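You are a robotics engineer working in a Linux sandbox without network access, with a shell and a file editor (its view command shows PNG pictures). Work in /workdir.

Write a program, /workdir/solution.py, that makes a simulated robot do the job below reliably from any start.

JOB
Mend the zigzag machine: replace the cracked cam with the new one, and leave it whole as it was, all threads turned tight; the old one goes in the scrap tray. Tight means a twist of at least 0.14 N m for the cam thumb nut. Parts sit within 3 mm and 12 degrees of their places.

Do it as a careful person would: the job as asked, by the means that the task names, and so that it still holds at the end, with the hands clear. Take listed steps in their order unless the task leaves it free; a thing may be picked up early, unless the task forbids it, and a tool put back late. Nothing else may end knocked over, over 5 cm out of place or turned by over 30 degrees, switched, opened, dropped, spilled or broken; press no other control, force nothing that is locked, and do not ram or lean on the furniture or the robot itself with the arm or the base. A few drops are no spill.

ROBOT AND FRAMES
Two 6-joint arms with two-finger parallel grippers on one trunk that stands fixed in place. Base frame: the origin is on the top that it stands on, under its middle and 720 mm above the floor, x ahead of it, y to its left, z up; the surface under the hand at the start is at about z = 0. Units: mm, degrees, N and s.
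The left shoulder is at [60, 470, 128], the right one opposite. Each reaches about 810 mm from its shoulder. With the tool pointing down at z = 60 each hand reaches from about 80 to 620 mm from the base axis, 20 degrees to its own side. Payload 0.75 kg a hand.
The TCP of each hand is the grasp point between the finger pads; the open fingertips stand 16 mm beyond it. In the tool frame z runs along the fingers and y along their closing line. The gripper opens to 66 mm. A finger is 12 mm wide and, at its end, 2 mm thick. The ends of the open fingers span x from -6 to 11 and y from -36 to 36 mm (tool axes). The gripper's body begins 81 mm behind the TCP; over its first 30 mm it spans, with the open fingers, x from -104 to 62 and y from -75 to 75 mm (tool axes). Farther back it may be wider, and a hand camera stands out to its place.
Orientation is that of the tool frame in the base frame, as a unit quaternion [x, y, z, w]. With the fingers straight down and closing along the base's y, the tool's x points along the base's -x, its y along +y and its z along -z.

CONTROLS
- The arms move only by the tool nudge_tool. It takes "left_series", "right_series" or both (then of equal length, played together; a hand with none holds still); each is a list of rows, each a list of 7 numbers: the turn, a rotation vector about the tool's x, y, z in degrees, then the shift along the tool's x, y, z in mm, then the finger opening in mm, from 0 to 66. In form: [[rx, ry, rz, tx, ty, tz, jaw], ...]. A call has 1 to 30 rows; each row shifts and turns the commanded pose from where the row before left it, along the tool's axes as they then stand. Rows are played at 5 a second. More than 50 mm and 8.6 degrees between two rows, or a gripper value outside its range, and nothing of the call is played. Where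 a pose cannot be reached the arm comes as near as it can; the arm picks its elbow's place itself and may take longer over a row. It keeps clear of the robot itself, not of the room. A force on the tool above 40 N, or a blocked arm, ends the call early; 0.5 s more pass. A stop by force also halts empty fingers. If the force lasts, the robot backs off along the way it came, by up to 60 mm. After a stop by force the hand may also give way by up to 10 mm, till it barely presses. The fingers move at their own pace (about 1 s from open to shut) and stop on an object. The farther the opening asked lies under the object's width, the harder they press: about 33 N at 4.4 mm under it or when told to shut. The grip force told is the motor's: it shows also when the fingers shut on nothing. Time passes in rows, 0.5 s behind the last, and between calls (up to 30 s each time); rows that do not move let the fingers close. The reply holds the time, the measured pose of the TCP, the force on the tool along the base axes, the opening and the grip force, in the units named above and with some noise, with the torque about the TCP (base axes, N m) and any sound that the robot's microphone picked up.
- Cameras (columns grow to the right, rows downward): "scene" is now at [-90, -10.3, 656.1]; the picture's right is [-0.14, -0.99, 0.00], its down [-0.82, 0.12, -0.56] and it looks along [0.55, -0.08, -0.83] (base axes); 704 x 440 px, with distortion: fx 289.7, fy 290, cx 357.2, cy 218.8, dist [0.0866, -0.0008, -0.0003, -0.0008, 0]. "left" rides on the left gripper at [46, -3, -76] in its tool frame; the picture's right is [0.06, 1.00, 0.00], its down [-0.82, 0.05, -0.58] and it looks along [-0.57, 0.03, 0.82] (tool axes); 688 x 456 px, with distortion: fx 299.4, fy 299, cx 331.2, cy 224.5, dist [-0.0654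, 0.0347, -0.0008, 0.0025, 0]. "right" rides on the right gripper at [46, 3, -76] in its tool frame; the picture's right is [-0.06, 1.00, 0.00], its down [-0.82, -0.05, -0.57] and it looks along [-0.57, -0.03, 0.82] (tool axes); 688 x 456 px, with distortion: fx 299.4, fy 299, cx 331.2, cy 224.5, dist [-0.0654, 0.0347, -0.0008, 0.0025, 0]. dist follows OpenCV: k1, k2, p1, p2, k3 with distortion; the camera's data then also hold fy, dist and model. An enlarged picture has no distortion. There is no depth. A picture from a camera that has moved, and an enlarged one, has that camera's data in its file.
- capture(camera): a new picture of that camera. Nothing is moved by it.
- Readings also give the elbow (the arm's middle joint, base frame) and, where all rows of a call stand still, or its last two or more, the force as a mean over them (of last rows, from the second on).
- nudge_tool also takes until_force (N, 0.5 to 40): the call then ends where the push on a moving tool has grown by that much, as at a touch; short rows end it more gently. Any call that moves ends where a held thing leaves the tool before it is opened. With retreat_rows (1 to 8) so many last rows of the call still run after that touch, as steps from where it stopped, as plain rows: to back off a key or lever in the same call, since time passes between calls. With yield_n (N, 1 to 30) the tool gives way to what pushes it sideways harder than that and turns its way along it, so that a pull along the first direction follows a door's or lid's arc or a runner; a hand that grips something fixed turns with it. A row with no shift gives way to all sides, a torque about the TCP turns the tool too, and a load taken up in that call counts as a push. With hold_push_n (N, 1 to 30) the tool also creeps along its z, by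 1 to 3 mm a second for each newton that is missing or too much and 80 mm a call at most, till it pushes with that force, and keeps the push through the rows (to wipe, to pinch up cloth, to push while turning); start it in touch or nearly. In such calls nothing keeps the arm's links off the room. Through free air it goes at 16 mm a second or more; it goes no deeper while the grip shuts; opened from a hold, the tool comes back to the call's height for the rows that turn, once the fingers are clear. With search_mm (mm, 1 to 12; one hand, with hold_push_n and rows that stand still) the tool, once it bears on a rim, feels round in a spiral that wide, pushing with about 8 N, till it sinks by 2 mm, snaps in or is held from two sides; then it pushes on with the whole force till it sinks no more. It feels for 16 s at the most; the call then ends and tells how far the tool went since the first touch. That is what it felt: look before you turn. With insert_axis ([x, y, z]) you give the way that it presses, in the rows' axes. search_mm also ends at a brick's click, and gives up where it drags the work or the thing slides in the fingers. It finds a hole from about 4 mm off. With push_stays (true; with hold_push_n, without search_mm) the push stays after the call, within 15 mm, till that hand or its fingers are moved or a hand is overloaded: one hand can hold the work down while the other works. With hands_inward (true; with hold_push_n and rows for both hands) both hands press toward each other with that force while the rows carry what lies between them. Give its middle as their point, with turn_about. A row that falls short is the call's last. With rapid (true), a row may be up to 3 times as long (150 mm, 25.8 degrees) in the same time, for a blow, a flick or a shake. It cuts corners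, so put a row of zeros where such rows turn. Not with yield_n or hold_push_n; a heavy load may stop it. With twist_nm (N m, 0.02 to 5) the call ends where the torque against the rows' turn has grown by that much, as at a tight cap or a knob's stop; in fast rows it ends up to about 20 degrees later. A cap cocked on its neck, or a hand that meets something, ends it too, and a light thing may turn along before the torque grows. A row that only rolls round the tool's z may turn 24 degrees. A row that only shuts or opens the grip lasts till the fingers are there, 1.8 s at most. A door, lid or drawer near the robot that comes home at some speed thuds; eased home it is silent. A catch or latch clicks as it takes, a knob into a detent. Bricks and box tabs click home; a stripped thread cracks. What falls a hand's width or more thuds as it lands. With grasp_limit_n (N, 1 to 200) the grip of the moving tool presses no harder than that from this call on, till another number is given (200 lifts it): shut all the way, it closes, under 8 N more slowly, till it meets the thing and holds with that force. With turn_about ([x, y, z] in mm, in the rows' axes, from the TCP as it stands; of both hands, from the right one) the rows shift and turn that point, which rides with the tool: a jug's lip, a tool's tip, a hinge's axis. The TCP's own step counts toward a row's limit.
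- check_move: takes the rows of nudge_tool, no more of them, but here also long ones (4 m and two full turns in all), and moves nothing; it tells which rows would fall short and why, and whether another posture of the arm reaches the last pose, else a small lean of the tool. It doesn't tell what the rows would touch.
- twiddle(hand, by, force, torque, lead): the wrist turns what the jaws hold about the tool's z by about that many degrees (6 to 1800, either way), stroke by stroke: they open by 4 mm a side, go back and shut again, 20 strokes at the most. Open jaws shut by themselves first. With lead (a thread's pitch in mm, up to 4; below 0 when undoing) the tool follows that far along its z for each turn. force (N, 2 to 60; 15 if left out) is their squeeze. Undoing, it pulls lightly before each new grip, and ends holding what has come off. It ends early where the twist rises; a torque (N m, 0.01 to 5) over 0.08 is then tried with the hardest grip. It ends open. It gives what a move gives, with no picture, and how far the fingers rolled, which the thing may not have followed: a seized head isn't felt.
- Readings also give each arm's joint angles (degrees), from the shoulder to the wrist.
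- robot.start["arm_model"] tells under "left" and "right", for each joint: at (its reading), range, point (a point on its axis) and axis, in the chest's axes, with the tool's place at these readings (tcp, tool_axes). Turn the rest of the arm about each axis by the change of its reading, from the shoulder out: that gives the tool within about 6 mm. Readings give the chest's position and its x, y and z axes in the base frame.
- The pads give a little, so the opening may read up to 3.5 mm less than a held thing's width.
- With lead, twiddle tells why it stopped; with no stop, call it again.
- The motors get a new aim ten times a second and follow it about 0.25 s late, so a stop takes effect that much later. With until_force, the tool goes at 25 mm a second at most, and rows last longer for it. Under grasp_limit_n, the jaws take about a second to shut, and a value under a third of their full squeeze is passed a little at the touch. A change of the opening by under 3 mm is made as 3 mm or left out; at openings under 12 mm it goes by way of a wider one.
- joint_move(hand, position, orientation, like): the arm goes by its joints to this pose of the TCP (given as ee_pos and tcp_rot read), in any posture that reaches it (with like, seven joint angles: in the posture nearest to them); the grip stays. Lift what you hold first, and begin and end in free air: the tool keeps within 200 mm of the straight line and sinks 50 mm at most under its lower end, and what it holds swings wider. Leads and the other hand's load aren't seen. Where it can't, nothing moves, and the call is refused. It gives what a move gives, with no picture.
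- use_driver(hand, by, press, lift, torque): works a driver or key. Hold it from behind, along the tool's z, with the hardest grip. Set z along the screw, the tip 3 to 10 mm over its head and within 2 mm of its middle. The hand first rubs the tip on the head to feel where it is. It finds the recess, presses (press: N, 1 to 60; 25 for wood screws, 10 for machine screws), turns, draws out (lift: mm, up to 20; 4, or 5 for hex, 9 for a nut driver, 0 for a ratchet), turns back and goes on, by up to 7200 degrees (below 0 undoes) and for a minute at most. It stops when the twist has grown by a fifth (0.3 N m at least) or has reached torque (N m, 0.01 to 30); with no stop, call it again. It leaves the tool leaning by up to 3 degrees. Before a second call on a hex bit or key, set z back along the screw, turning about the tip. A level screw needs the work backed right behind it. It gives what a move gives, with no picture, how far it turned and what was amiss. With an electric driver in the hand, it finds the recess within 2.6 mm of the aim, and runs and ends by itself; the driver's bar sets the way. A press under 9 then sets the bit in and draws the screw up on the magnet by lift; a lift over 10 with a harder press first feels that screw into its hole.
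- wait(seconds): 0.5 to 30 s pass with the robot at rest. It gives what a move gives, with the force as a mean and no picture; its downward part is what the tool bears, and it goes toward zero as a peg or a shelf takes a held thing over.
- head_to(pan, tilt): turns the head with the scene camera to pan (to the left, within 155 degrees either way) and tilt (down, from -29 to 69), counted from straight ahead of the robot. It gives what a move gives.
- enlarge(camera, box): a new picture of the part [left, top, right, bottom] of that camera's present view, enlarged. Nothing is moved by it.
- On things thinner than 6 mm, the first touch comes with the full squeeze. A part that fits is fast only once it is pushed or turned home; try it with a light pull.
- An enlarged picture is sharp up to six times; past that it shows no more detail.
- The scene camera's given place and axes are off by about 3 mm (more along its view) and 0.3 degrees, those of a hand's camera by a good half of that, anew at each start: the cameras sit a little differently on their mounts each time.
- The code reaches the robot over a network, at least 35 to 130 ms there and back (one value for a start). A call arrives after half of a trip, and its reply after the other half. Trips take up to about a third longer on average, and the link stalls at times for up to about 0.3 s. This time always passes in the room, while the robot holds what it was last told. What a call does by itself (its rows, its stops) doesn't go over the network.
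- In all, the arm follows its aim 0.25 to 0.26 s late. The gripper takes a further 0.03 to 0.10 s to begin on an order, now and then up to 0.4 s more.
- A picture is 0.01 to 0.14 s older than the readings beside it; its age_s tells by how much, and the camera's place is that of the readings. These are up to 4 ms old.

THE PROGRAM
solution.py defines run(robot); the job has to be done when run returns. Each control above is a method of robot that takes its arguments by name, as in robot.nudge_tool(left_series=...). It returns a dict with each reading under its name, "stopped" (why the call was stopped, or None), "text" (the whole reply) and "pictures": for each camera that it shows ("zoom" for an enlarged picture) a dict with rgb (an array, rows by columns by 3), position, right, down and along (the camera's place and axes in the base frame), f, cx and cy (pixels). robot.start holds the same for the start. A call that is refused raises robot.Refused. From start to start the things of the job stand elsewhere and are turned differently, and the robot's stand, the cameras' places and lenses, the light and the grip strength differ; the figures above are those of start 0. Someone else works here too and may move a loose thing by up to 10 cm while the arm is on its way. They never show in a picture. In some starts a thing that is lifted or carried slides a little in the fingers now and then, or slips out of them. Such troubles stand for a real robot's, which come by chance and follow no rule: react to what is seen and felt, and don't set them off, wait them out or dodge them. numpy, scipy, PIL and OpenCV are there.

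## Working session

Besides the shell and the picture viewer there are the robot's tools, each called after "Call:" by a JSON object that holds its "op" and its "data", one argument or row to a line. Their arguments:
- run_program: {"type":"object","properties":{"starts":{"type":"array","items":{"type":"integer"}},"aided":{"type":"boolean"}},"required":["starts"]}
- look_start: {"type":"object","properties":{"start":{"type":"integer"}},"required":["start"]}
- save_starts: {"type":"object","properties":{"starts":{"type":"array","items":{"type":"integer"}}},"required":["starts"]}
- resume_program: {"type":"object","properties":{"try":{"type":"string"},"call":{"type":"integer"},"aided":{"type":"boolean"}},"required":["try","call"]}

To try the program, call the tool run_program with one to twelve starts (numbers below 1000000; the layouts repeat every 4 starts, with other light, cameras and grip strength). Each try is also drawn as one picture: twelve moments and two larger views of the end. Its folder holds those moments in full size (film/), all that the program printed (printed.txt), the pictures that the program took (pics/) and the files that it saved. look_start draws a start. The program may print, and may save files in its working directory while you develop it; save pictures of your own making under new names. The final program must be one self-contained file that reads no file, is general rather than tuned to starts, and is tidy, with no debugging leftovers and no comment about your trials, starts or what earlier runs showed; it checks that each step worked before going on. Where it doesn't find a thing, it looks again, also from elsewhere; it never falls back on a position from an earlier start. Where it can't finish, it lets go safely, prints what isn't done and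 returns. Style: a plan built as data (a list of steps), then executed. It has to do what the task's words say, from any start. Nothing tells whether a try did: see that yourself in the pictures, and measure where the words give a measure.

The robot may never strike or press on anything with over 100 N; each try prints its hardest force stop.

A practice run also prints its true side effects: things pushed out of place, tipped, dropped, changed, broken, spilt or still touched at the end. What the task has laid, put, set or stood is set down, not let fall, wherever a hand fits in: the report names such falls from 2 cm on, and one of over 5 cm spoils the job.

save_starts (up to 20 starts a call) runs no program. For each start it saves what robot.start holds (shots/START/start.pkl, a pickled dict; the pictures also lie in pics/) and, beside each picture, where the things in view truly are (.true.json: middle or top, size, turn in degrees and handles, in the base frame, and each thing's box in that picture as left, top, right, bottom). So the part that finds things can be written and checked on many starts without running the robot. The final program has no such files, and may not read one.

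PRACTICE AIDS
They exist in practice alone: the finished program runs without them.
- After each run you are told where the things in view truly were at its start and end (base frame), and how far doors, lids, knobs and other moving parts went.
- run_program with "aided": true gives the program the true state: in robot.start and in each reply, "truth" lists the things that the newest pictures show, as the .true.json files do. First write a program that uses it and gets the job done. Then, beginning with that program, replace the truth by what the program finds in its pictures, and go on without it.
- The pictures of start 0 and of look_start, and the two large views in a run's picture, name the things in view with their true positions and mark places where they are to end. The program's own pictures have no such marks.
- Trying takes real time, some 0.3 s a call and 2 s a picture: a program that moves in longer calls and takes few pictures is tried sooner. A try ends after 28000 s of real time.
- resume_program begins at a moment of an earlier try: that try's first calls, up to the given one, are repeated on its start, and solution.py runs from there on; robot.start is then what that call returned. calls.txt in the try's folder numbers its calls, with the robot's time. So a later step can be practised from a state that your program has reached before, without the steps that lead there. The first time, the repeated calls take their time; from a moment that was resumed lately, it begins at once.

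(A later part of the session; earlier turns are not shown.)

View /workdir/start0/pics/000_scene.png

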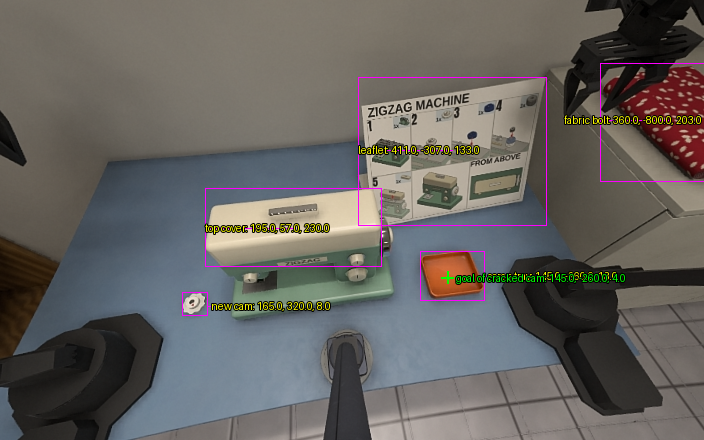

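```bash
cd /workdir; cut -c1-250 runs/022_start4/log.txt | awk 'NR>140' | grep -n -E "STEP|PRESS|PRINT|BAD|STOPPED|NOTE|choose" | cut -c1-330
```

```text
1:[146] choose scallop cam ('left', 'az', -105, 'lean', 24, array([ 60., 128.,   0.,  40.,   0.])) cpu 0.6
21:[165] PRESS scallop cam to 0.0 depth 5 -> -1.0 TRUE [53.0, 131.0, 8.0] yaw 38.0 tilt 1 z [0.0, 17.0]
27:[169] === STEP 4 lay the cracked cam in the scrap tray t 247.1 cpu 22
36:[180] choose cracked cam ('right', 'az', 75, 'lean', 12, array([ 152.45, -264.02,    4.01,  -19.58,    0.11])) cpu 0.8
56:[199] PRESS cracked cam to 4.0 depth 5 -> 0.1 TRUE [148.0, -260.0, 12.0] yaw -20.0 tilt 0 z [4.0, 20.0]
65:[207] === STEP 5 fit the new cam t 297.4 cpu 26
73:[215] choose new cam ('left', 'az', -35, 'lean', 12, array([198.9 ,   2.99, 243.07,   0.28,   0.07])) cpu 0.2
99:[241] PRESS new cam to 243.1 depth 8 -> -10.1 TRUE [194.0, 3.0, 240.0] yaw 0.0 tilt 0 z [232.0, 248.0]
105:[246] PRESS new cam to 231.6 depth 8 -> -9.4 TRUE [195.0, 5.0, 229.0] yaw 0.0 tilt 1 z [221.0, 237.0]
107:[247] PRESS new cam to 201.1 depth 5 -> 0.8 TRUE [195.0, 5.0, 209.0] yaw 0.0 tilt 0 z [201.0, 217.0]
115:[254] === STEP 6 put the scallop cam back t 352.7 cpu 30
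122:[261] choose scallop cam ('left', 'az', -66, 'lean', 24, array([199.  ,   3.  , 243.05,   0.26,   0.07])) cpu 0.1
147:[285] PRESS scallop cam to 243.0 depth 8 -> -12.6 TRUE [195.0, 5.0, 238.0] yaw 0.0 tilt 1 z [229.0, 246.0]
155:[292] PRESS scallop cam to 231.6 depth 8 -> -10.3 TRUE [195.0, 5.0, 228.0] yaw 0.0 tilt 0 z [220.0, 236.0]
157:[293] PRESS scallop cam to 217.1 depth 5 -> 1.0 TRUE [195.0, 5.0, 225.0] yaw 0.0 tilt 0 z [217.0, 233.0]
165:[300] === STEP 7 screw the thumb nut on tight t 406.7 cpu 34
171:[306] choose nut ('left', 'az', -15, 'lean', 0, array([199.  ,   2.95, 239.04,   0.27,   0.07])) cpu 1.0
199:[334] PRESS nut to 243.0 depth 8 -> -3.7 TRUE [195.0, 5.0, 245.0] yaw 126.0 tilt 0 z [239.0, 251.0]
201:[335] PRESS nut to 239.0 depth 5 -> 0.3 TRUE [195.0, 5.0, 245.0] yaw 126.0 tilt 0 z [239.0, 251.0]
259:[393] STOPPED nudge_tool stopped in row 12 (left hand): the held thing left the tool; the commanded pose is now the measured one
260:[393] NOTE nudge_tool {'twist_nm': 0.15} | stopped in row 12 (left hand): the held thing left the tool; the commanded pose is now the measured one
262:[394]   see#135 nut by left: BAD sup 0.00 n 0 sh [0. 0.] step [0. 0. 0. 0. 0. 0.] m2 0.0  TRUE [195.0, 5.0, 239.0] yaw 124.0 tilt 0 z [233.0, 245.0]
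265:[397] STOPPED nudge_tool stopped in row 2 (left hand): the force on the tool passed its limit at 49 N (the readings are from after the stop); the commanded pose is now the measured one
266:[397] NOTE nudge_tool {} | stops so far: 1, the hardest at 49 N ; stopped in row 2 (left hand): the force on the tool passed its limit at 49 N (the readings are from after the stop); the commanded pose is now the measured one
267:[397] PRINT screw the thumb nut on tight: the left arm was stopped: stopped in row 2 (left hand): the force on the tool passed its limit at 49 N (the readings are from after the stop); the commanded pose is now the measured one
268:[398] NOTE nudge_tool {} | stops so far: 1, the hardest at 49 N
270:[399] NOTE joint_move {'hand': 'left', 'position': [295.8268152809652, 477.7531392269341, 335.35970196979656], 'like': [3.3, -19.5, 0.0, 91.4, -6.4, 109.0, 0.0], 'orientation': [0.009994684802185036, 0.9985215528066709, 0.05232450202970895, 0.0108148
271:[399] === STEP 7 screw the thumb nut on tight t 565.8 cpu 41
277:[405] choose nut ('left', 'az', -75, 'lean', 0, array([364., 384.,   0.,  60.,   0.])) cpu 0.1
278:[406] NOTE nudge_tool {} | stops so far: 1, the hardest at 49 N
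280:[407] NOTE nudge_tool {} | stops so far: 1, the hardest at 49 N
284:[410] NOTE nudge_tool {} | stops so far: 1, the hardest at 49 N
286:[411] NOTE nudge_tool {} | stops so far: 1, the hardest at 49 N
288:[412] NOTE nudge_tool {} | stops so far: 1, the hardest at 49 N
290:[413] NOTE nudge_tool {} | stops so far: 1, the hardest at 49 N
294:[416] NOTE nudge_tool {} | stops so far: 1, the hardest at 49 N
296:[417] NOTE nudge_tool {} | stops so far: 1, the hardest at 49 N
298:[418] NOTE nudge_tool {} | stops so far: 1, the hardest at 49 N
300:[419] NOTE nudge_tool {} | stops so far: 1, the hardest at 49 N
302:[420] NOTE nudge_tool {} | stops so far: 1, the hardest at 49 N
304:[421] NOTE nudge_tool {} | stops so far: 1, the hardest at 49 N
306:[422] NOTE nudge_tool {} | stops so far: 1, the hardest at 49 N
310:[425] NOTE nudge_tool {} | stops so far: 1, the hardest at 49 N
312:[426] NOTE nudge_tool {} | stops so far: 1, the hardest at 49 N
314:[427] NOTE nudge_tool {} | stops so far: 1, the hardest at 49 N
316:[428] NOTE nudge_tool {} | stops so far: 1, the hardest at 49 N
318:[429] STOPPED nudge_tool stopped in row 4 (left hand): the torque grew by the amount asked; the commanded pose is now the measured one
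319:[429] NOTE nudge_tool {'twist_nm': 0.15} | stops so far: 1, the hardest at 49 N ; stopped in row 4 (left hand): the torque grew by the amount asked; the commanded pose is now the measured one
322:[431] NOTE nudge_tool {} | stops so far: 1, the hardest at 49 N
324:[432] NOTE nudge_tool {} | stops so far: 1, the hardest at 49 N
326:[433] NOTE nudge_tool {} | stops so far: 1, the hardest at 49 N
328:[434] NOTE nudge_tool {} | stops so far: 1, the hardest at 49 N
330:[435] NOTE nudge_tool {} | stops so far: 1, the hardest at 49 N
332:[436] NOTE nudge_tool {} | stops so far: 1, the hardest at 49 N
334:[437] NOTE nudge_tool {} | stops so far: 1, the hardest at 49 N
336:[438] NOTE nudge_tool {} | stops so far: 1, the hardest at 49 N
338:[439] NOTE nudge_tool {} | stops so far: 1, the hardest at 49 N
340:[440] NOTE nudge_tool {} | stops so far: 1, the hardest at 49 N
342:[441] NOTE nudge_tool {} | stops so far: 1, the hardest at 49 N
344:[442] NOTE nudge_tool {} | stops so far: 1, the hardest at 49 N
346:[443] NOTE nudge_tool {} | stops so far: 1, the hardest at 49 N
348:[444] NOTE nudge_tool {} | stops so far: 1, the hardest at 49 N
350:[445] NOTE nudge_tool {} | stops so far: 1, the hardest at 49 N
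352:[446] NOTE nudge_tool {} | stops so far: 1, the hardest at 49 N
354:[447] NOTE nudge_tool {} | stops so far: 1, the hardest at 49 N
356:[448] NOTE nudge_tool {} | stops so far: 1, the hardest at 49 N
358:[449] NOTE nudge_tool {} | stops so far: 1, the hardest at 49 N
360:[450] NOTE nudge_tool {} | stops so far: 1, the hardest at 49 N
362:[451] NOTE nudge_tool {} | stops so far: 1, the hardest at 49 N
364:[452] NOTE nudge_tool {} | stops so far: 1, the hardest at 49 N
366:[453] NOTE nudge_tool {} | stops so far: 1, the hardest at 49 N
368:[454] NOTE nudge_tool {} | stops so far: 1, the hardest at 49 N
370:[455] NOTE nudge_tool {} | stops so far: 1, the hardest at 49 N
372:[456] NOTE nudge_tool {} | stops so far: 1, the hardest at 49 N
374:[456] PRINT the nut holds a twist of 0.22 N m
375:[457] NOTE nudge_tool {} | stops so far: 1, the hardest at 49 N
377:[458] NOTE nudge_tool {} | stops so far: 1, the hardest at 49 N
379:[459] NOTE joint_move {'hand': 'left', 'position': [301.4754785536045, 477.1731929945789, 337.38763670229287], 'like': [3.0, -18.3, 0.0, 89.6, -6.4, 109.5, -0.4], 'orientation': [0.009682519563442127, 0.9986141148110879, 0.05041203132951437, 0.011607
382:[460] === STEP 8 put the cover back t 634.3 cpu 42
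387:[465] choose cover ('left', 'az', -60, 'lean', 10, array([198.72,  55.55, 197.04,   0.29,   0.07])) cpu 0.0
388:[466] NOTE nudge_tool {} | stops so far: 1, the hardest at 49 N
391:[468] NOTE nudge_tool {} | stops so far: 1, the hardest at 49 N
393:[469] NOTE nudge_tool {} | stops so far: 1, the hardest at 49 N
396:[471] NOTE nudge_tool {} | stops so far: 1, the hardest at 49 N
398:[472] NOTE nudge_tool {} | stops so far: 1, the hardest at 49 N
400:[473] NOTE nudge_tool {} | stops so far: 1, the hardest at 49 N
402:[474] NOTE nudge_tool {} | stops so far: 1, the hardest at 49 N
405:[476] NOTE nudge_tool {} | stops so far: 1, the hardest at 49 N
408:[478] NOTE nudge_tool {} | stops so far: 1, the hardest at 49 N
410:[479] NOTE nudge_tool {} | stops so far: 1, the hardest at 49 N
411:[480] NOTE nudge_tool {} | stops so far: 1, the hardest at 49 N
413:[481] NOTE nudge_tool {} | stops so far: 1, the hardest at 49 N
417:[484] NOTE nudge_tool {} | stops so far: 1, the hardest at 49 N
419:[485] NOTE nudge_tool {} | stops so far: 1, the hardest at 49 N
423:[488] NOTE nudge_tool {} | stops so far: 1, the hardest at 49 N
427:[491] NOTE nudge_tool {} | stops so far: 1, the hardest at 49 N
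429:[492] NOTE nudge_tool {} | stops so far: 1, the hardest at 49 N
431:[493] NOTE nudge_tool {} | stops so far: 1, the hardest at 49 N
433:[493] PRESS cover to 197.0 depth 8 -> -6.3 TRUE [195.0, 57.0, 230.0] yaw 0.0 tilt 0 z [190.0, 270.0]
434:[494] NOTE nudge_tool {} | stops so far: 1, the hardest at 49 N
436:[494] PRESS cover to 190.0 depth 5 -> 0.6 TRUE [195.0, 57.0, 230.0] yaw 0.0 tilt 0 z [190.0, 270.0]
438:[496] NOTE nudge_tool {} | stops so far: 1, the hardest at 49 N
440:[497] NOTE nudge_tool {} | stops so far: 1, the hardest at 49 N
442:[498] NOTE nudge_tool {} | stops so far: 1, the hardest at 49 N
444:[499] NOTE nudge_tool {} | stops so far: 1, the hardest at 49 N
446:[500] NOTE joint_move {'hand': 'left', 'position': [295.8260571280463, 478.35038524668914, 332.2755222351241], 'like': [2.8, -19.5, 0.0, 91.5, -6.2, 109.0, -0.2], 'orientation': [0.009052054229978273, 0.9986530285672474, 0.050350823384622545, 0.00865
449:[501] === STEP 9 see that the cracked cam still lies in the tray t 686.7 cpu 45
452:[504] PRINT Done: the new cam is in, the machine is whole and the cracked cam lies in the tray.
```

```bash
cd /workdir; grep -E "STEP|PRESS|PRINT|BAD|STOPPED|NOTE|choose" runs/022_start5/log.txt | cut -c1-250 | head -80
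```

```text
[  0] === STEP 0 find the machine, the new cam and the tray t 0.0 cpu 0
[ 15] === STEP 1 take the cover off t 8.4 cpu 12
[ 19] choose cover ('left', 'az', -90, 'lean', 10, array([508., 432.,   0.,  30.,   0.])) cpu 0.0
[ 33] PRESS cover to 0.0 depth 5 -> 0.5 TRUE [505.0, 427.0, 40.0] yaw 30.0 tilt 0 z [0.0, 80.0]
[ 37] === STEP 2 undo the thumb nut t 50.5 cpu 15
[ 45] choose nut None cpu 0.1
[ 45] choose nut ('left', 'az', -75, 'lean', 0, array([348., 368.,   0.,  60.,   0.])) cpu 0.1
[119] PRESS nut to 0.0 depth 5 -> 0.9 TRUE [345.0, 367.0, 6.0] yaw -74.0 tilt 0 z [0.0, 12.0]
[123] === STEP 3 take the scallop cam off t 187.6 cpu 21
[132] choose scallop cam ('left', 'az', 15, 'lean', 12, array([  60.,  128.,    0., -140.,    0.])) cpu 0.6
[149] NOTE nudge_tool {} | left hand out of reach, approached as far as the arm can: row 3 (row 3: the arm would meet the robot's body; short by 8.0 mm and 0.0 degrees)
[155] PRESS scallop cam to 0.0 depth 5 -> 50.4 TRUE [61.0, 153.0, 58.0] yaw 221.0 tilt 3 z [48.0, 68.0]
[157] NOTE nudge_tool {} | heard: thud
[159] === STEP 4 lay the cracked cam in the scrap tray t 239.2 cpu 24
[160] NOTE nudge_tool {} | left hand out of reach, approached as far as the arm can: row 5 (row 5: joint 5 at its end (1 is at the shoulder); short by 11.0 mm and 1.0 degrees)
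[165]   see#53 nut by scene: BAD sup 0.00 n 0 sh [0. 0.] step [0. 0. 0. 0. 0. 0.] m2 0.0  
[167]   see#54 nut by scene: BAD sup 0.00 n 0 sh [0. 0.] step [0. 0. 0. 0. 0. 0.] m2 0.0  
[168]   see#55 nut by scene: BAD sup 0.00 n 0 sh [0. 0.] step [0. 0. 0. 0. 0. 0.] m2 0.0  
[169]   see#56 nut by scene: BAD sup 0.00 n 0 sh [0. 0.] step [0. 0. 0. 0. 0. 0.] m2 0.0  
[170]   see#57 nut by scene: BAD sup 0.00 n 0 sh [0. 0.] step [0. 0. 0. 0. 0. 0.] m2 0.0  
[172]   see#58 nut by scene: BAD sup 0.36 n 16 sh [0.54 0.06] step [-3.1  1.3 -0.2  0.   0.  -0.1] m2 2.0  
[173]   see#59 nut by scene: BAD sup 0.43 n 19 sh [0.54 0.25] step [ 3.   0.7 -0.  -0.  -0.   0.1] m2 1.6  
[174]   see#60 nut by scene: BAD sup 0.34 n 15 sh [0.32 0.38] step [-3.1  2.5 -0.2  0.   0.  -0.1] m2 3.5  
[175]   see#61 nut by scene: BAD sup 0.34 n 15 sh [0.32 0.38] step [ 0.9  0.1  0.  -0.  -0.   0. ] m2 0.1  
[176]   see#62 scallop cam by scene: BAD sup 0.00 n 0 sh [0. 0. 0.] step [0. 0. 0. 0. 0. 0.] m2 0.0  TRUE [63.0, 171.0, 8.0] yaw 224.0 tilt 0 z [0.0, 16.0]
[178]   see#64 scallop cam by scene: BAD sup 0.00 n 0 sh [0. 0. 0.] step [0. 0. 0. 0. 0. 0.] m2 0.0  TRUE [63.0, 171.0, 8.0] yaw 224.0 tilt 0 z [0.0, 16.0]
[179]   see#66 scallop cam by scene: BAD sup 0.00 n 0 sh [0. 0. 0.] step [0. 0. 0. 0. 0. 0.] m2 0.0  TRUE [63.0, 171.0, 8.0] yaw 224.0 tilt 0 z [0.0, 16.0]
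[180]   see#68 scallop cam by scene: BAD sup 0.00 n 0 sh [0. 0. 0.] step [0. 0. 0. 0. 0. 0.] m2 0.0  TRUE [63.0, 171.0, 8.0] yaw 224.0 tilt 0 z [0.0, 16.0]
[181]   see#70 scallop cam by scene: BAD sup 0.00 n 0 sh [0. 0. 0.] step [0. 0. 0. 0. 0. 0.] m2 0.0  TRUE [63.0, 171.0, 8.0] yaw 224.0 tilt 0 z [0.0, 16.0]
[183]   see#72 scallop cam by scene: BAD sup 0.00 n 0 sh [0. 0. 0.] step [0. 0. 0. 0. 0. 0.] m2 0.0  TRUE [63.0, 171.0, 8.0] yaw 224.0 tilt 0 z [0.0, 16.0]
[184]   see#74 scallop cam by scene: BAD sup 0.00 n 0 sh [0. 0. 0.] step [0. 0. 0. 0. 0. 0.] m2 0.0  
[185]   see#76 scallop cam by scene: BAD sup 0.18 n 10 sh [0.25 0.   0.11] step [ 0.5 -2.4 -0.  -0.   0.  -1.5] m2 0.7  
[186]   see#78 scallop cam by scene: BAD sup 0.38 n 24 sh [0.31 0.5  0.56] step [ 0.4 -0.7 -0.1 -0.   0.   3.6] m2 0.3  
[187]   see#79 new cam by scene: BAD sup 0.00 n 0 sh [0. 0. 0.] step [0. 0. 0. 0. 0. 0.] m2 0.0  TRUE [165.0, 320.0, 8.0] yaw 25.0 tilt 0 z [0.0, 16.0]
[189]   see#81 new cam by scene: BAD sup 0.00 n 0 sh [0. 0. 0.] step [0. 0. 0. 0. 0. 0.] m2 0.0  TRUE [165.0, 320.0, 8.0] yaw 25.0 tilt 0 z [0.0, 16.0]
[190]   see#83 new cam by scene: BAD sup 1.00 n 4 sh [1. 0. 0.] step [-1.2 -0.1  0.  -0.   0.  -3.9] m2 0.5  TRUE [165.0, 320.0, 8.0] yaw 25.0 tilt 0 z [0.0, 16.0]
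[191]   see#85 new cam by scene: BAD sup 0.24 n 5 sh [0.24 0.   0.  ] step [ 2.1  0.4  0.   0.  -0.  -6.6] m2 1.3  TRUE [165.0, 320.0, 8.0] yaw 25.0 tilt 0 z [0.0, 16.0]
[192]   see#87 new cam by scene: BAD sup 0.00 n 0 sh [0. 0. 0.] step [0. 0. 0. 0. 0. 0.] m2 0.0  TRUE [165.0, 320.0, 8.0] yaw 25.0 tilt 0 z [0.0, 16.0]
[194]   see#89 new cam by scene: BAD sup 0.23 n 14 sh [0.31 0.19 0.  ] step [ 0.7  0.2 -0.1 -0.  -0.   4.5] m2 0.4  TRUE [165.0, 320.0, 8.0] yaw 25.0 tilt 0 z [0.0, 16.0]
[195]   see#91 new cam by scene: BAD sup 0.23 n 13 sh [0.36 0.   0.  ] step [ 0.9  2.  -0.1 -0.  -0.  -1.7] m2 0.4  TRUE [165.0, 320.0, 8.0] yaw 25.0 tilt 0 z [0.0, 16.0]
[196]   see#93 new cam by scene: BAD sup 0.23 n 13 sh [0.36 0.   0.  ] step [ 1.3 -1.2 -0.1  0.  -0.   1.4] m2 0.3  TRUE [165.0, 320.0, 8.0] yaw 25.0 tilt 0 z [0.0, 16.0]
[197]   see#95 new cam by scene: BAD sup 1.00 n 5 sh [1. 0. 0.] step [-0.9 -1.3 -0.  -0.  -0.   1. ] m2 0.3  TRUE [165.0, 320.0, 8.0] yaw 25.0 tilt 0 z [0.0, 16.0]
[200] choose cracked cam ('right', 'az', 75, 'lean', 12, array([ 150.  , -265.65,    4.01,  -20.06,    0.1 ])) cpu 0.7
[220] PRESS cracked cam to 4.0 depth 5 -> 0.1 TRUE [148.0, -258.0, 12.0] yaw -21.0 tilt 0 z [4.0, 20.0]
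[228] === STEP 5 fit the new cam t 324.4 cpu 64
[235]   see#114 new cam by scene: BAD sup 0.24 n 8 sh [0.24 0.   0.  ] step [ 2.6 -0.8  3.4 -0.1  0.2  1.8] m2 3.3  TRUE [165.0, 320.0, 8.0] yaw 25.0 tilt 0 z [0.0, 16.0]
[236]   see#115 new cam by scene: BAD sup 0.21 n 14 sh [0.19 0.44 0.  ] step [-5.4 -0.5 -8.  -0.2  0.1 -2.1] m2 14.5  TRUE [165.0, 320.0, 8.0] yaw 25.0 tilt 0 z [0.0, 16.0]
[239] choose new cam ('left', 'az', -20, 'lean', 12, array([199.15,   0.78, 242.89,  -0.19,   0.08])) cpu 0.2
[295] PRESS new cam to 242.8 depth 8 -> -9.2 TRUE [195.0, 3.0, 240.0] yaw 0.0 tilt 1 z [231.0, 249.0]
[300] PRESS new cam to 231.3 depth 8 -> 2.0 TRUE [196.0, 3.0, 240.0] yaw 0.0 tilt 1 z [232.0, 248.0]
[306] PRESS new cam to 231.3 depth 8 -> 2.1 TRUE [195.0, 3.0, 240.0] yaw 0.0 tilt 1 z [232.0, 249.0]
[316] PRESS new cam to 231.3 depth 8 -> 1.8 TRUE [195.0, 3.0, 240.0] yaw 0.0 tilt 1 z [232.0, 248.0]
[324] PRESS new cam to 231.3 depth 8 -> 2.0 TRUE [196.0, 3.0, 240.0] yaw 0.0 tilt 1 z [232.0, 248.0]
[331] PRESS new cam to 231.3 depth 8 -> 1.7 TRUE [195.0, 3.0, 240.0] yaw 0.0 tilt 1 z [232.0, 249.0]
[339] PRESS new cam to 231.3 depth 8 -> -13.0 TRUE [195.0, 5.0, 225.0] yaw 0.0 tilt 1 z [217.0, 234.0]
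[340] PRESS new cam to 200.8 depth 5 -> 1.5 TRUE [195.0, 5.0, 209.0] yaw 0.0 tilt 0 z [201.0, 217.0]
[347] PRINT fit the new cam: the new cam does not sit in its place
[347] === STEP 5 fit the new cam t 464.1 cpu 71
[353] choose new cam ('left', 'az', -76, 'lean', 12, array([198.54,   0.86, 242.82,  -0.06,   0.08])) cpu 0.8
[384] PRESS new cam to 242.9 depth 8 -> -10.9 TRUE [195.0, 4.0, 240.0] yaw 0.0 tilt 1 z [231.0, 248.0]
[391] PRESS new cam to 231.4 depth 8 -> -10.2 TRUE [195.0, 5.0, 229.0] yaw 0.0 tilt 1 z [220.0, 237.0]
[392] PRESS new cam to 200.9 depth 5 -> 0.9 TRUE [195.0, 5.0, 209.0] yaw 0.0 tilt 1 z [201.0, 217.0]
[399] PRINT fit the new cam: the new cam does not sit in its place
[399] === STEP 5 fit the new cam t 523.1 cpu 76
[405] choose new cam ('left', 'az', -74, 'lean', 12, array([198.48,   0.87, 242.84,  -0.08,   0.07])) cpu 0.8
[430] PRESS new cam to 242.9 depth 8 -> -10.5 TRUE [195.0, 4.0, 240.0] yaw 0.0 tilt 1 z [232.0, 249.0]
[435] PRESS new cam to 231.4 depth 8 -> -10.2 TRUE [195.0, 5.0, 229.0] yaw 0.0 tilt 1 z [220.0, 237.0]
[436] PRESS new cam to 200.9 depth 5 -> 0.9 TRUE [195.0, 5.0, 209.0] yaw 0.0 tilt 0 z [201.0, 217.0]
[443] PRINT fit the new cam: the new cam does not sit in its place
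[443] === STEP 5 fit the new cam t 572.7 cpu 80
[449] choose new cam ('left', 'az', -75, 'lean', 12, array([198.43,   0.85, 242.85,  -0.09,   0.07])) cpu 0.8
[475] PRESS new cam to 242.9 depth 8 -> -9.8 TRUE [195.0, 4.0, 241.0] yaw 0.0 tilt 1 z [232.0, 249.0]
[483] PRESS new cam to 231.4 depth 8 -> 1.4 TRUE [195.0, 3.0, 240.0] yaw 0.0 tilt 1 z [232.0, 248.0]
[487] PRESS new cam to 231.4 depth 8 -> 1.4 TRUE [195.0, 3.0, 240.0] yaw 0.0 tilt 1 z [232.0, 249.0]
[492] PRESS new cam to 231.4 depth 8 -> 1.6 TRUE [196.0, 3.0, 240.0] yaw 0.0 tilt 1 z [232.0, 248.0]
[497] PRESS new cam to 231.4 depth 8 -> 1.4 TRUE [196.0, 3.0, 240.0] yaw 0.0 tilt 1 z [232.0, 249.0]
[506] PRESS new cam to 231.4 depth 8 -> 1.3 TRUE [195.0, 3.0, 240.0] yaw 0.0 tilt 1 z [232.0, 248.0]
[511] PRESS new cam to 231.4 depth 8 -> -6.9 TRUE [195.0, 5.0, 232.0] yaw 0.0 tilt 1 z [223.0, 240.0]
[512] PRESS new cam to 200.9 depth 5 -> 1.2 TRUE [195.0, 5.0, 209.0] yaw 0.0 tilt 0 z [201.0, 217.0]
[519] PRINT fit the new cam: the new cam does not sit in its place
```

```bash
cd /workdir; awk '/^\[33[0-9]\]|^\[3[4-9][0-9]\]/' runs/022_start4/log.txt | cut -c1-220 | tail -75
```

```text
[333]   l trim t=443 tips [199.6  -0.1 249.6] miss [ 0.  -0.2  0.2] [ 0.1  0.1 -0. ] q [ 76  36  31  -6 115  -2] F [4.1, -13.8, 6.1] jaw 20.5/33.3
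[334]   l glide t=445 tips [198.9  -0.5 242.2] miss [-0.6 -0.6  4.3] [-0.7 -0.  -0. ] q [ 76  33  37  -6 110  -2] F [4.5, -17.8, 10.4] jaw 20.5/33.1
[334] PRESS nut to 243.0 depth 8 -> -3.7 TRUE [195.0, 5.0, 245.0] yaw 126.0 tilt 0 z [239.0, 251.0]
[335]   l glide t=447 tips [199.1  -0.5 242.2] miss [-0.4 -0.6  5.3] [-0.9 -0.2 -0.2] q [ 76  32  38  -6 110  -2] F [0.6, -2.8, 4.8] jaw 20.5/32.9
[335] PRESS nut to 239.0 depth 5 -> 0.3 TRUE [195.0, 5.0, 245.0] yaw 126.0 tilt 0 z [239.0, 251.0]
[336]   see#127 nut by left: ok  sup 0.97 n 36 sh [0.95 1.  ] step [-0.   0.2 -0.3  0.2 -0.1  0. ] m2 0.5 -> [198.8   2.7 239. ] yaw 0.2 tilt 0.7 TRUE [195.0, 5.0, 245.0] yaw 126.0 tilt 0 z [239.0, 251.0]
[337]   l roll t=449 tips [195.1   3.6 241.3] [120] {} -> None T [0.07, 0.09, 0.13] q [  76   32   38   -6  110 -121] F [-0.6, -2.5, 12.1] jaw 20.5/32.7
[338]   l glide t=451 tips [195.1   3.5 241.4] miss [ 0.  -0.1 -6.9] [ 0.8  0.2 -0.1] q [  76   33   36   -6  112 -121] F [-3.6, 17.1, -16.3] jaw 20.5/33.4
[339]   l glide t=452 tips [195.    3.6 241.1] miss [-0.1  0.  -0.1] [-0.2 -0.1 -0.1] q [  76   32   39   -6  110 -121] F [4.8, -19.6, 8.7] jaw 20.5/33.5
[340]   l set_jaw t=453 tips [194.9   3.8 238.8] [34] {} -> 33.5 T [0.15, -0.02, -0.06] q [  76   32   40   -6  109 -121] F [4.6, -18.1, 8.0] jaw 33.5/0.1
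[341]   l roll t=456 tips [193.4   4.1 241.3] [-256.] {} -> None T [-0.04, -0.09, -0.12] q [ 76  31  39  -5 110 135] F [-0.9, 2.6, -3.6] jaw 33.5/0.0
[342]   l trim t=457 tips [198.3   3.8 241.8] miss [-2.3 -1.9 -1.2] [-0.1 -0.8  0. ] q [ 76  32  39  -7 110 134] F [0.9, -8.2, 0.9] jaw 33.5/0.1
[343]   l trim t=459 tips [198.4   6.4 242. ] miss [-2.2  0.6 -1. ] [ 0.3 -0.6 -0.1] q [ 76  31  39  -7 110 134] F [-1.9, 3.7, -4.8] jaw 33.5/0.0
[344]   l trim t=460 tips [198.8   4.8 242.2] miss [-1.7 -1.  -0.8] [-0.  -0.7 -0.1] q [ 76  32  39  -7 110 134] F [0.6, -0.8, -0.6] jaw 33.5/0.1
[345]   l trim t=461 tips [198.7   6.  242.2] miss [-1.9  0.2 -0.8] [ 0.2 -0.6 -0.1] q [ 76  31  39  -7 110 134] F [-0.6, 1.6, -2.8] jaw 33.5/0.1
[346]   l trim t=462 tips [199.9   3.6 240.9] miss [-0.7 -2.1 -2.1] [-0.4 -0.6 -0.2] q [ 76  31  40  -7 109 134] F [2.6, -13.5, 4.9] jaw 33.5/0.0
[347]   l trim t=463 tips [199.7   5.5 241.1] miss [-0.8 -0.2 -2. ] [-0.  -0.5 -0.1] q [ 76  31  40  -7 110 134] F [2.4, -10.2, 0.8] jaw 33.5/0.0
[348]   l set_jaw t=465 tips [199.8   5.5 241.2] [0] {} -> 20.5 T [0.12, -0.08, -0.03] q [ 76  31  40  -7 110 134] F [1.7, -7.6, 0.0] jaw 20.5/33.0
[349]   l roll t=469 tips [196.    4.  240.7] [270.] {'twist_nm': 0.15} -> None T [-0.19, -0.04, 0.11] q [  76   31   39   -6  110 -136] F [-1.8, -4.3, 0.2] jaw 20.5/32.9
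[350]   see#128 nut by left: ok  sup 1.00 n 35 sh [1. 1.] step [-1.  -0.2 -1.4  0.1  0.  -0.1] m2 0.2 -> [199.    3.  238.2] yaw 0.3 tilt 0.1 TRUE [195.0, 5.0, 244.0] yaw 94.0 tilt 0 z [238.0, 250.0]
[351]   l set_jaw t=470 tips [201.1   5.6 243.9] [34] {} -> 33.5 T [0.08, 0.11, 0.13] q [  76   31   40   -7  109 -136] F [4.4, -19.4, 8.1] jaw 33.5/0.0
[352]   l roll t=474 tips [201.    5.5 245. ] [-271.] {} -> None T [-0.01, -0.04, -0.1] q [ 76  31  39  -7 110 134] F [2.4, -11.9, 4.9] jaw 33.5/0.0
[353]   l trim t=475 tips [199.5   6.3 238.7] miss [-1.   0.5 -3.5] [ 0.1 -0.1  0. ] q [ 76  31  41  -6 109 134] F [1.6, -9.8, 5.5] jaw 33.5/0.0
[354]   l trim t=476 tips [200.1   4.7 240.2] miss [-0.4 -1.1 -2. ] [-0.4 -0.4 -0.1] q [ 76  31  40  -6 109 134] F [0.9, -5.3, -3.3] jaw 33.5/0.0
[355]   l set_jaw t=478 tips [199.7   4.5 240.7] [0] {} -> 20.5 T [0.16, -0.14, 0.22] q [ 76  31  40  -6 109 134] F [1.4, -6.2, 0.1] jaw 20.5/32.7
[356]   l roll t=481 tips [196.4   3.7 240.3] [270.] {'twist_nm': 0.15} -> None T [-0.04, -0.02, 0.17] q [  76   31   40   -6  109 -135] F [-1.5, -2.8, -0.3] jaw 20.5/32.9
[357]   see#129 nut by left: ok  sup 1.00 n 35 sh [1. 1.] step [-1.2 -0.1 -1.4  0.2  0.1 -0.1] m2 0.3 -> [199.    3.  237.4] yaw 0.3 tilt 0.1 TRUE [195.0, 5.0, 243.0] yaw 183.0 tilt 0 z [237.0, 249.0]
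[358]   l set_jaw t=482 tips [201.    4.1 244.5] [34] {} -> 33.5 T [0.04, 0.12, 0.04] q [  76   31   40   -6  109 -136] F [2.7, -14.8, 5.4] jaw 33.5/0.0
[359]   l roll t=486 tips [200.4   4.  244.1] [-271.] {} -> None T [-0.06, -0.09, -0.08] q [ 76  31  40  -6 108 134] F [2.1, -7.4, 0.6] jaw 33.5/0.1
[360]   l trim t=487 tips [199.6   7.2 241.2] miss [-0.9  1.3 -0.2] [-0.2 -0.3  0.1] q [ 76  31  41  -6 109 135] F [1.2, -5.8, 4.7] jaw 33.5/0.1
[361]   l trim t=488 tips [200.3   5.1 242.2] miss [-0.2 -0.7  0.8] [-0.8 -0.5 -0. ] q [ 76  31  41  -6 109 134] F [-0.3, -1.5, 1.0] jaw 33.5/0.1
[362]   l set_jaw t=490 tips [200.2   5.3 242.2] [0] {} -> 20.5 T [-0.13, -0.12, 0.09] q [ 76  31  41  -6 108 134] F [-2.5, 7.6, 0.8] jaw 20.5/33.2
[363]   l roll t=493 tips [196.4   4.  241.3] [270.] {'twist_nm': 0.15} -> None T [-0.1, 0.04, 0.16] q [  76   31   41   -6  108 -135] F [0.5, -8.1, 4.1] jaw 20.5/33.3
[364]   see#130 nut by left: ok  sup 0.97 n 34 sh [0.95 1.  ] step [-0.8 -0.4 -0.6  0.   0.  -0.1] m2 0.1 -> [198.9   3.  236.6] yaw 0.3 tilt 0.1 TRUE [195.0, 5.0, 242.0] yaw -88.0 tilt 0 z [236.0, 248.0]
[365]   l set_jaw t=494 tips [199.5   3.9 241.4] [34] {} -> 33.5 T [0.06, 0.13, 0.03] q [  76   31   41   -6  108 -136] F [2.3, -14.0, 5.6] jaw 33.5/0.1
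[366]   l roll t=498 tips [199.9   5.1 241.7] [-271.] {} -> None T [0.02, -0.01, -0.11] q [ 76  31  41  -6 108 134] F [1.0, -2.5, 0.9] jaw 33.5/0.1
[367]   l set_jaw t=499 tips [199.9   4.6 241.7] [0] {} -> 20.5 T [0.13, -0.08, -0.05] q [ 76  31  41  -6 108 135] F [1.5, -6.7, 2.7] jaw 20.5/33.3
[368]   l roll t=504 tips [197.1   3.4 241. ] [270.] {'twist_nm': 0.15} -> None T [-0.11, -0.01, 0.16] q [  76   31   41   -6  108 -135] F [-4.2, 8.1, -1.3] jaw 20.5/33.1
[369]   see#131 nut by left: ok  sup 1.00 n 35 sh [1. 1.] step [-0.7 -0.1 -1.   0.1  0.1 -0.1] m2 0.1 -> [198.9   3.  235.8] yaw 0.3 tilt 0.1 TRUE [195.0, 5.0, 242.0] yaw 3.0 tilt 0 z [236.0, 248.0]
[370]   l set_jaw t=506 tips [199.    4.5 242.1] [34] {} -> 33.5 T [-0.13, 0.04, 0.07] q [  76   31   41   -6  108 -135] F [-2.3, 3.0, -2.6] jaw 33.5/0.1
[371]   l roll t=509 tips [199.7   4.3 241.3] [-270.] {} -> None T [0.03, 0.0, -0.12] q [ 76  31  41  -6 108 134] F [1.8, -5.1, 1.3] jaw 33.5/0.2
[372]   l trim t=510 tips [200.6   6.4 238.6] miss [ 0.1  0.6 -1.2] [-0.1 -0.3  0. ] q [ 76  31  41  -6 109 134] F [1.7, -8.7, 4.9] jaw 33.5/0.0
[373]   l set_jaw t=512 tips [201.1   6.7 238.3] [0] {} -> 20.5 T [-0.1, -0.12, 0.11] q [ 76  31  41  -6 109 134] F [-1.9, 4.4, -0.8] jaw 20.5/33.1
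[374]   l roll t=515 tips [194.9   5.1 237.2] [270.] {'twist_nm': 0.15} -> None T [-0.28, -0.14, 0.09] q [  77   31   41   -6  109 -136] F [-3.2, 0.8, 0.2] jaw 20.5/33.1
[375]   see#132 nut by left: ok  sup 0.97 n 34 sh [1.   0.94] step [-0.6 -0.2 -0.9  0.1  0.1 -0.1] m2 0.1 -> [198.9   3.  235. ] yaw 0.3 tilt 0.1 TRUE [195.0, 5.0, 241.0] yaw 92.0 tilt 0 z [235.0, 247.0]
[376]   l set_jaw t=517 tips [201.1   6.3 235.4] [34] {} -> 33.5 T [-0.04, -0.04, 0.11] q [  76   31   42   -7  108 -136] F [2.7, -11.4, 4.2] jaw 33.5/0.1
[377]   l roll t=520 tips [200.3   7.8 237.1] [-271.] {} -> None T [-0.05, -0.1, -0.08] q [ 76  31  41  -6 109 134] F [-3.1, 12.0, -6.7] jaw 33.5/0.1
[378]   l trim t=521 tips [200.8   4.5 238.2] miss [ 0.3 -1.4 -0.8] [-0.3 -0.3  0. ] q [ 76  31  41  -6 109 134] F [-0.2, 1.1, -5.7] jaw 33.5/0.1
[379]   l set_jaw t=523 tips [199.9   4.8 238.2] [0] {} -> 20.5 T [0.05, -0.09, 0.06] q [ 76  31  41  -6 109 134] F [-0.2, -0.1, -0.7] jaw 20.5/33.1
[380]   l roll t=527 tips [196.7   3.7 237.8] [270.] {'twist_nm': 0.15} -> None T [0.0, 0.0, 0.14] q [  76   31   41   -6  109 -135] F [-1.3, -0.3, 0.2] jaw 20.5/33.3
[381]   see#133 nut by left: ok  sup 1.00 n 35 sh [1. 1.] step [-0.6 -0.3 -0.7  0.   0.  -0.1] m2 0.1 -> [198.9   3.  234.2] yaw 0.3 tilt 0.2 TRUE [195.0, 5.0, 240.0] yaw 183.0 tilt 0 z [234.0, 246.0]
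[382]   l set_jaw t=528 tips [199.2   4.4 238.9] [34] {} -> 33.5 T [-0.11, 0.03, 0.03] q [  76   31   40   -6  109 -135] F [-1.1, 2.2, -4.8] jaw 33.5/0.1
[383]   l roll t=532 tips [200.4   3.3 239.6] [-270.] {} -> None T [-0.01, -0.04, -0.09] q [ 76  31  40  -6 108 135] F [3.7, -14.0, 5.0] jaw 33.5/0.0
[384]   l trim t=533 tips [199.7   8.  237.6] miss [-0.8  2.1 -0.6] [ 0.6 -0.  -0.1] q [ 76  31  41  -6 109 134] F [-2.0, 2.3, -2.6] jaw 33.5/0.1
[385]   l trim t=534 tips [200.1   4.6 237.8] miss [-0.3 -1.2 -0.4] [-0.3 -0.1 -0.1] q [ 76  31  41  -6 108 134] F [1.3, -7.7, 2.6] jaw 33.5/0.1
[386]   l set_jaw t=536 tips [200.1   5.  237.9] [0] {} -> 20.5 T [-0.05, -0.17, -0.05] q [ 76  31  41  -6 109 134] F [-1.1, 4.4, -1.0] jaw 20.5/32.9
[387]   l roll t=542 tips [196.6   3.9 237.1] [270.] {'twist_nm': 0.15} -> None T [-0.02, -0.05, 0.11] q [  76   31   41   -6  109 -135] F [-5.7, 13.5, -7.4] jaw 20.5/33.1
[388]   see#134 nut by left: ok  sup 1.00 n 35 sh [1. 1.] step [-0.5 -0.2 -0.5  0.   0.  -0.1] m2 0.0 -> [198.9   3.  233.4] yaw 0.3 tilt 0.2 TRUE [195.0, 5.0, 239.0] yaw -88.0 tilt 0 z [233.0, 245.0]
[389]   l set_jaw t=543 tips [198.8   4.1 238.1] [34] {} -> 33.5 T [0.07, 0.1, 0.01] q [  76   31   41   -6  109 -135] F [-1.0, -0.6, -2.4] jaw 33.5/0.0
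[390]   l roll t=547 tips [200.1   3.3 238.4] [-270.] {} -> None T [0.12, -0.01, -0.08] q [ 76  31  40  -6 109 134] F [0.9, -4.5, 0.9] jaw 33.5/0.1
[391]   l trim t=548 tips [199.4   6.7 239.2] miss [-1.1  0.9  1.8] [ 0.3 -0.1 -0.2] q [ 76  31  40  -6 110 134] F [-1.0, 4.0, -0.7] jaw 33.5/0.0
[392]   l set_jaw t=549 tips [201.7   7.7 239.3] [0] {} -> 20.5 T [0.09, -0.04, 0.12] q [ 76  31  40  -7 110 134] F [-0.4, -2.2, 2.6] jaw 20.5/32.9
[393] STOPPED nudge_tool stopped in row 12 (left hand): the held thing left the tool; the commanded pose is now the measured one
[393] NOTE nudge_tool {'twist_nm': 0.15} | stopped in row 12 (left hand): the held thing left the tool; the commanded pose is now the measured one
[393]   l roll t=554 tips [213.1   8.8 238.3] [270.] {'twist_nm': 0.15} -> stopped in row 12 (left hand): the held thing left the tool; the commanded pose is now the measured one T [0.0, -0.09, -0.11] q [ 75  31  41  -7 
[394]   see#135 nut by left: BAD sup 0.00 n 0 sh [0. 0.] step [0. 0. 0. 0. 0. 0.] m2 0.0  TRUE [195.0, 5.0, 239.0] yaw 124.0 tilt 0 z [233.0, 245.0]
[395]   l set_jaw t=556 tips [213.2   8.5 238.2] [34] {} -> 34.1 T [-0.07, -0.1, -0.08] q [ 75  31  41  -7 109 -93] F [-0.1, 2.3, -1.7] jaw 34.1/0.1
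[396]   l roll t=558 tips [208.8  24.7 239. ] [-103.] {} -> None T [-0.07, -0.32, -0.88] q [ 75  31  41  -7 113   8] F [-7.1, 26.8, -0.2] jaw 33.2/0.0
[397] STOPPED nudge_tool stopped in row 2 (left hand): the force on the tool passed its limit at 49 N (the readings are from after the stop); the commanded pose is now the measured one
[397] NOTE nudge_tool {} | stops so far: 1, the hardest at 49 N ; stopped in row 2 (left hand): the force on the tool passed its limit at 49 N (the readings are from after the stop); the commanded pose is now the measure
[397] PRINT screw the thumb nut on tight: the left arm was stopped: stopped in row 2 (left hand): the force on the tool passed its limit at 49 N (the readings are from after the stop); the commanded pose is now the measu
[398] NOTE nudge_tool {} | stops so far: 1, the hardest at 49 N
[398]   l glide t=565 tips [296.5 469.2 310.9] miss [-3.4 -2.2  3.5] [ 0.4 -1.  -0.4] q [  3 -20  91  -6 109   0] F [-5.8, -2.1, -6.1] jaw 34.1/0.0
[399] NOTE joint_move {'hand': 'left', 'position': [295.8268152809652, 477.7531392269341, 335.35970196979656], 'like': [3.3, -19.5, 0.0, 91.4, -6.4, 109.0, 0.0], 'orientation': [0.009994684802185036, 0.9985215528066709, 
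[399] === STEP 7 screw the thumb nut on tight t 565.8 cpu 41
```

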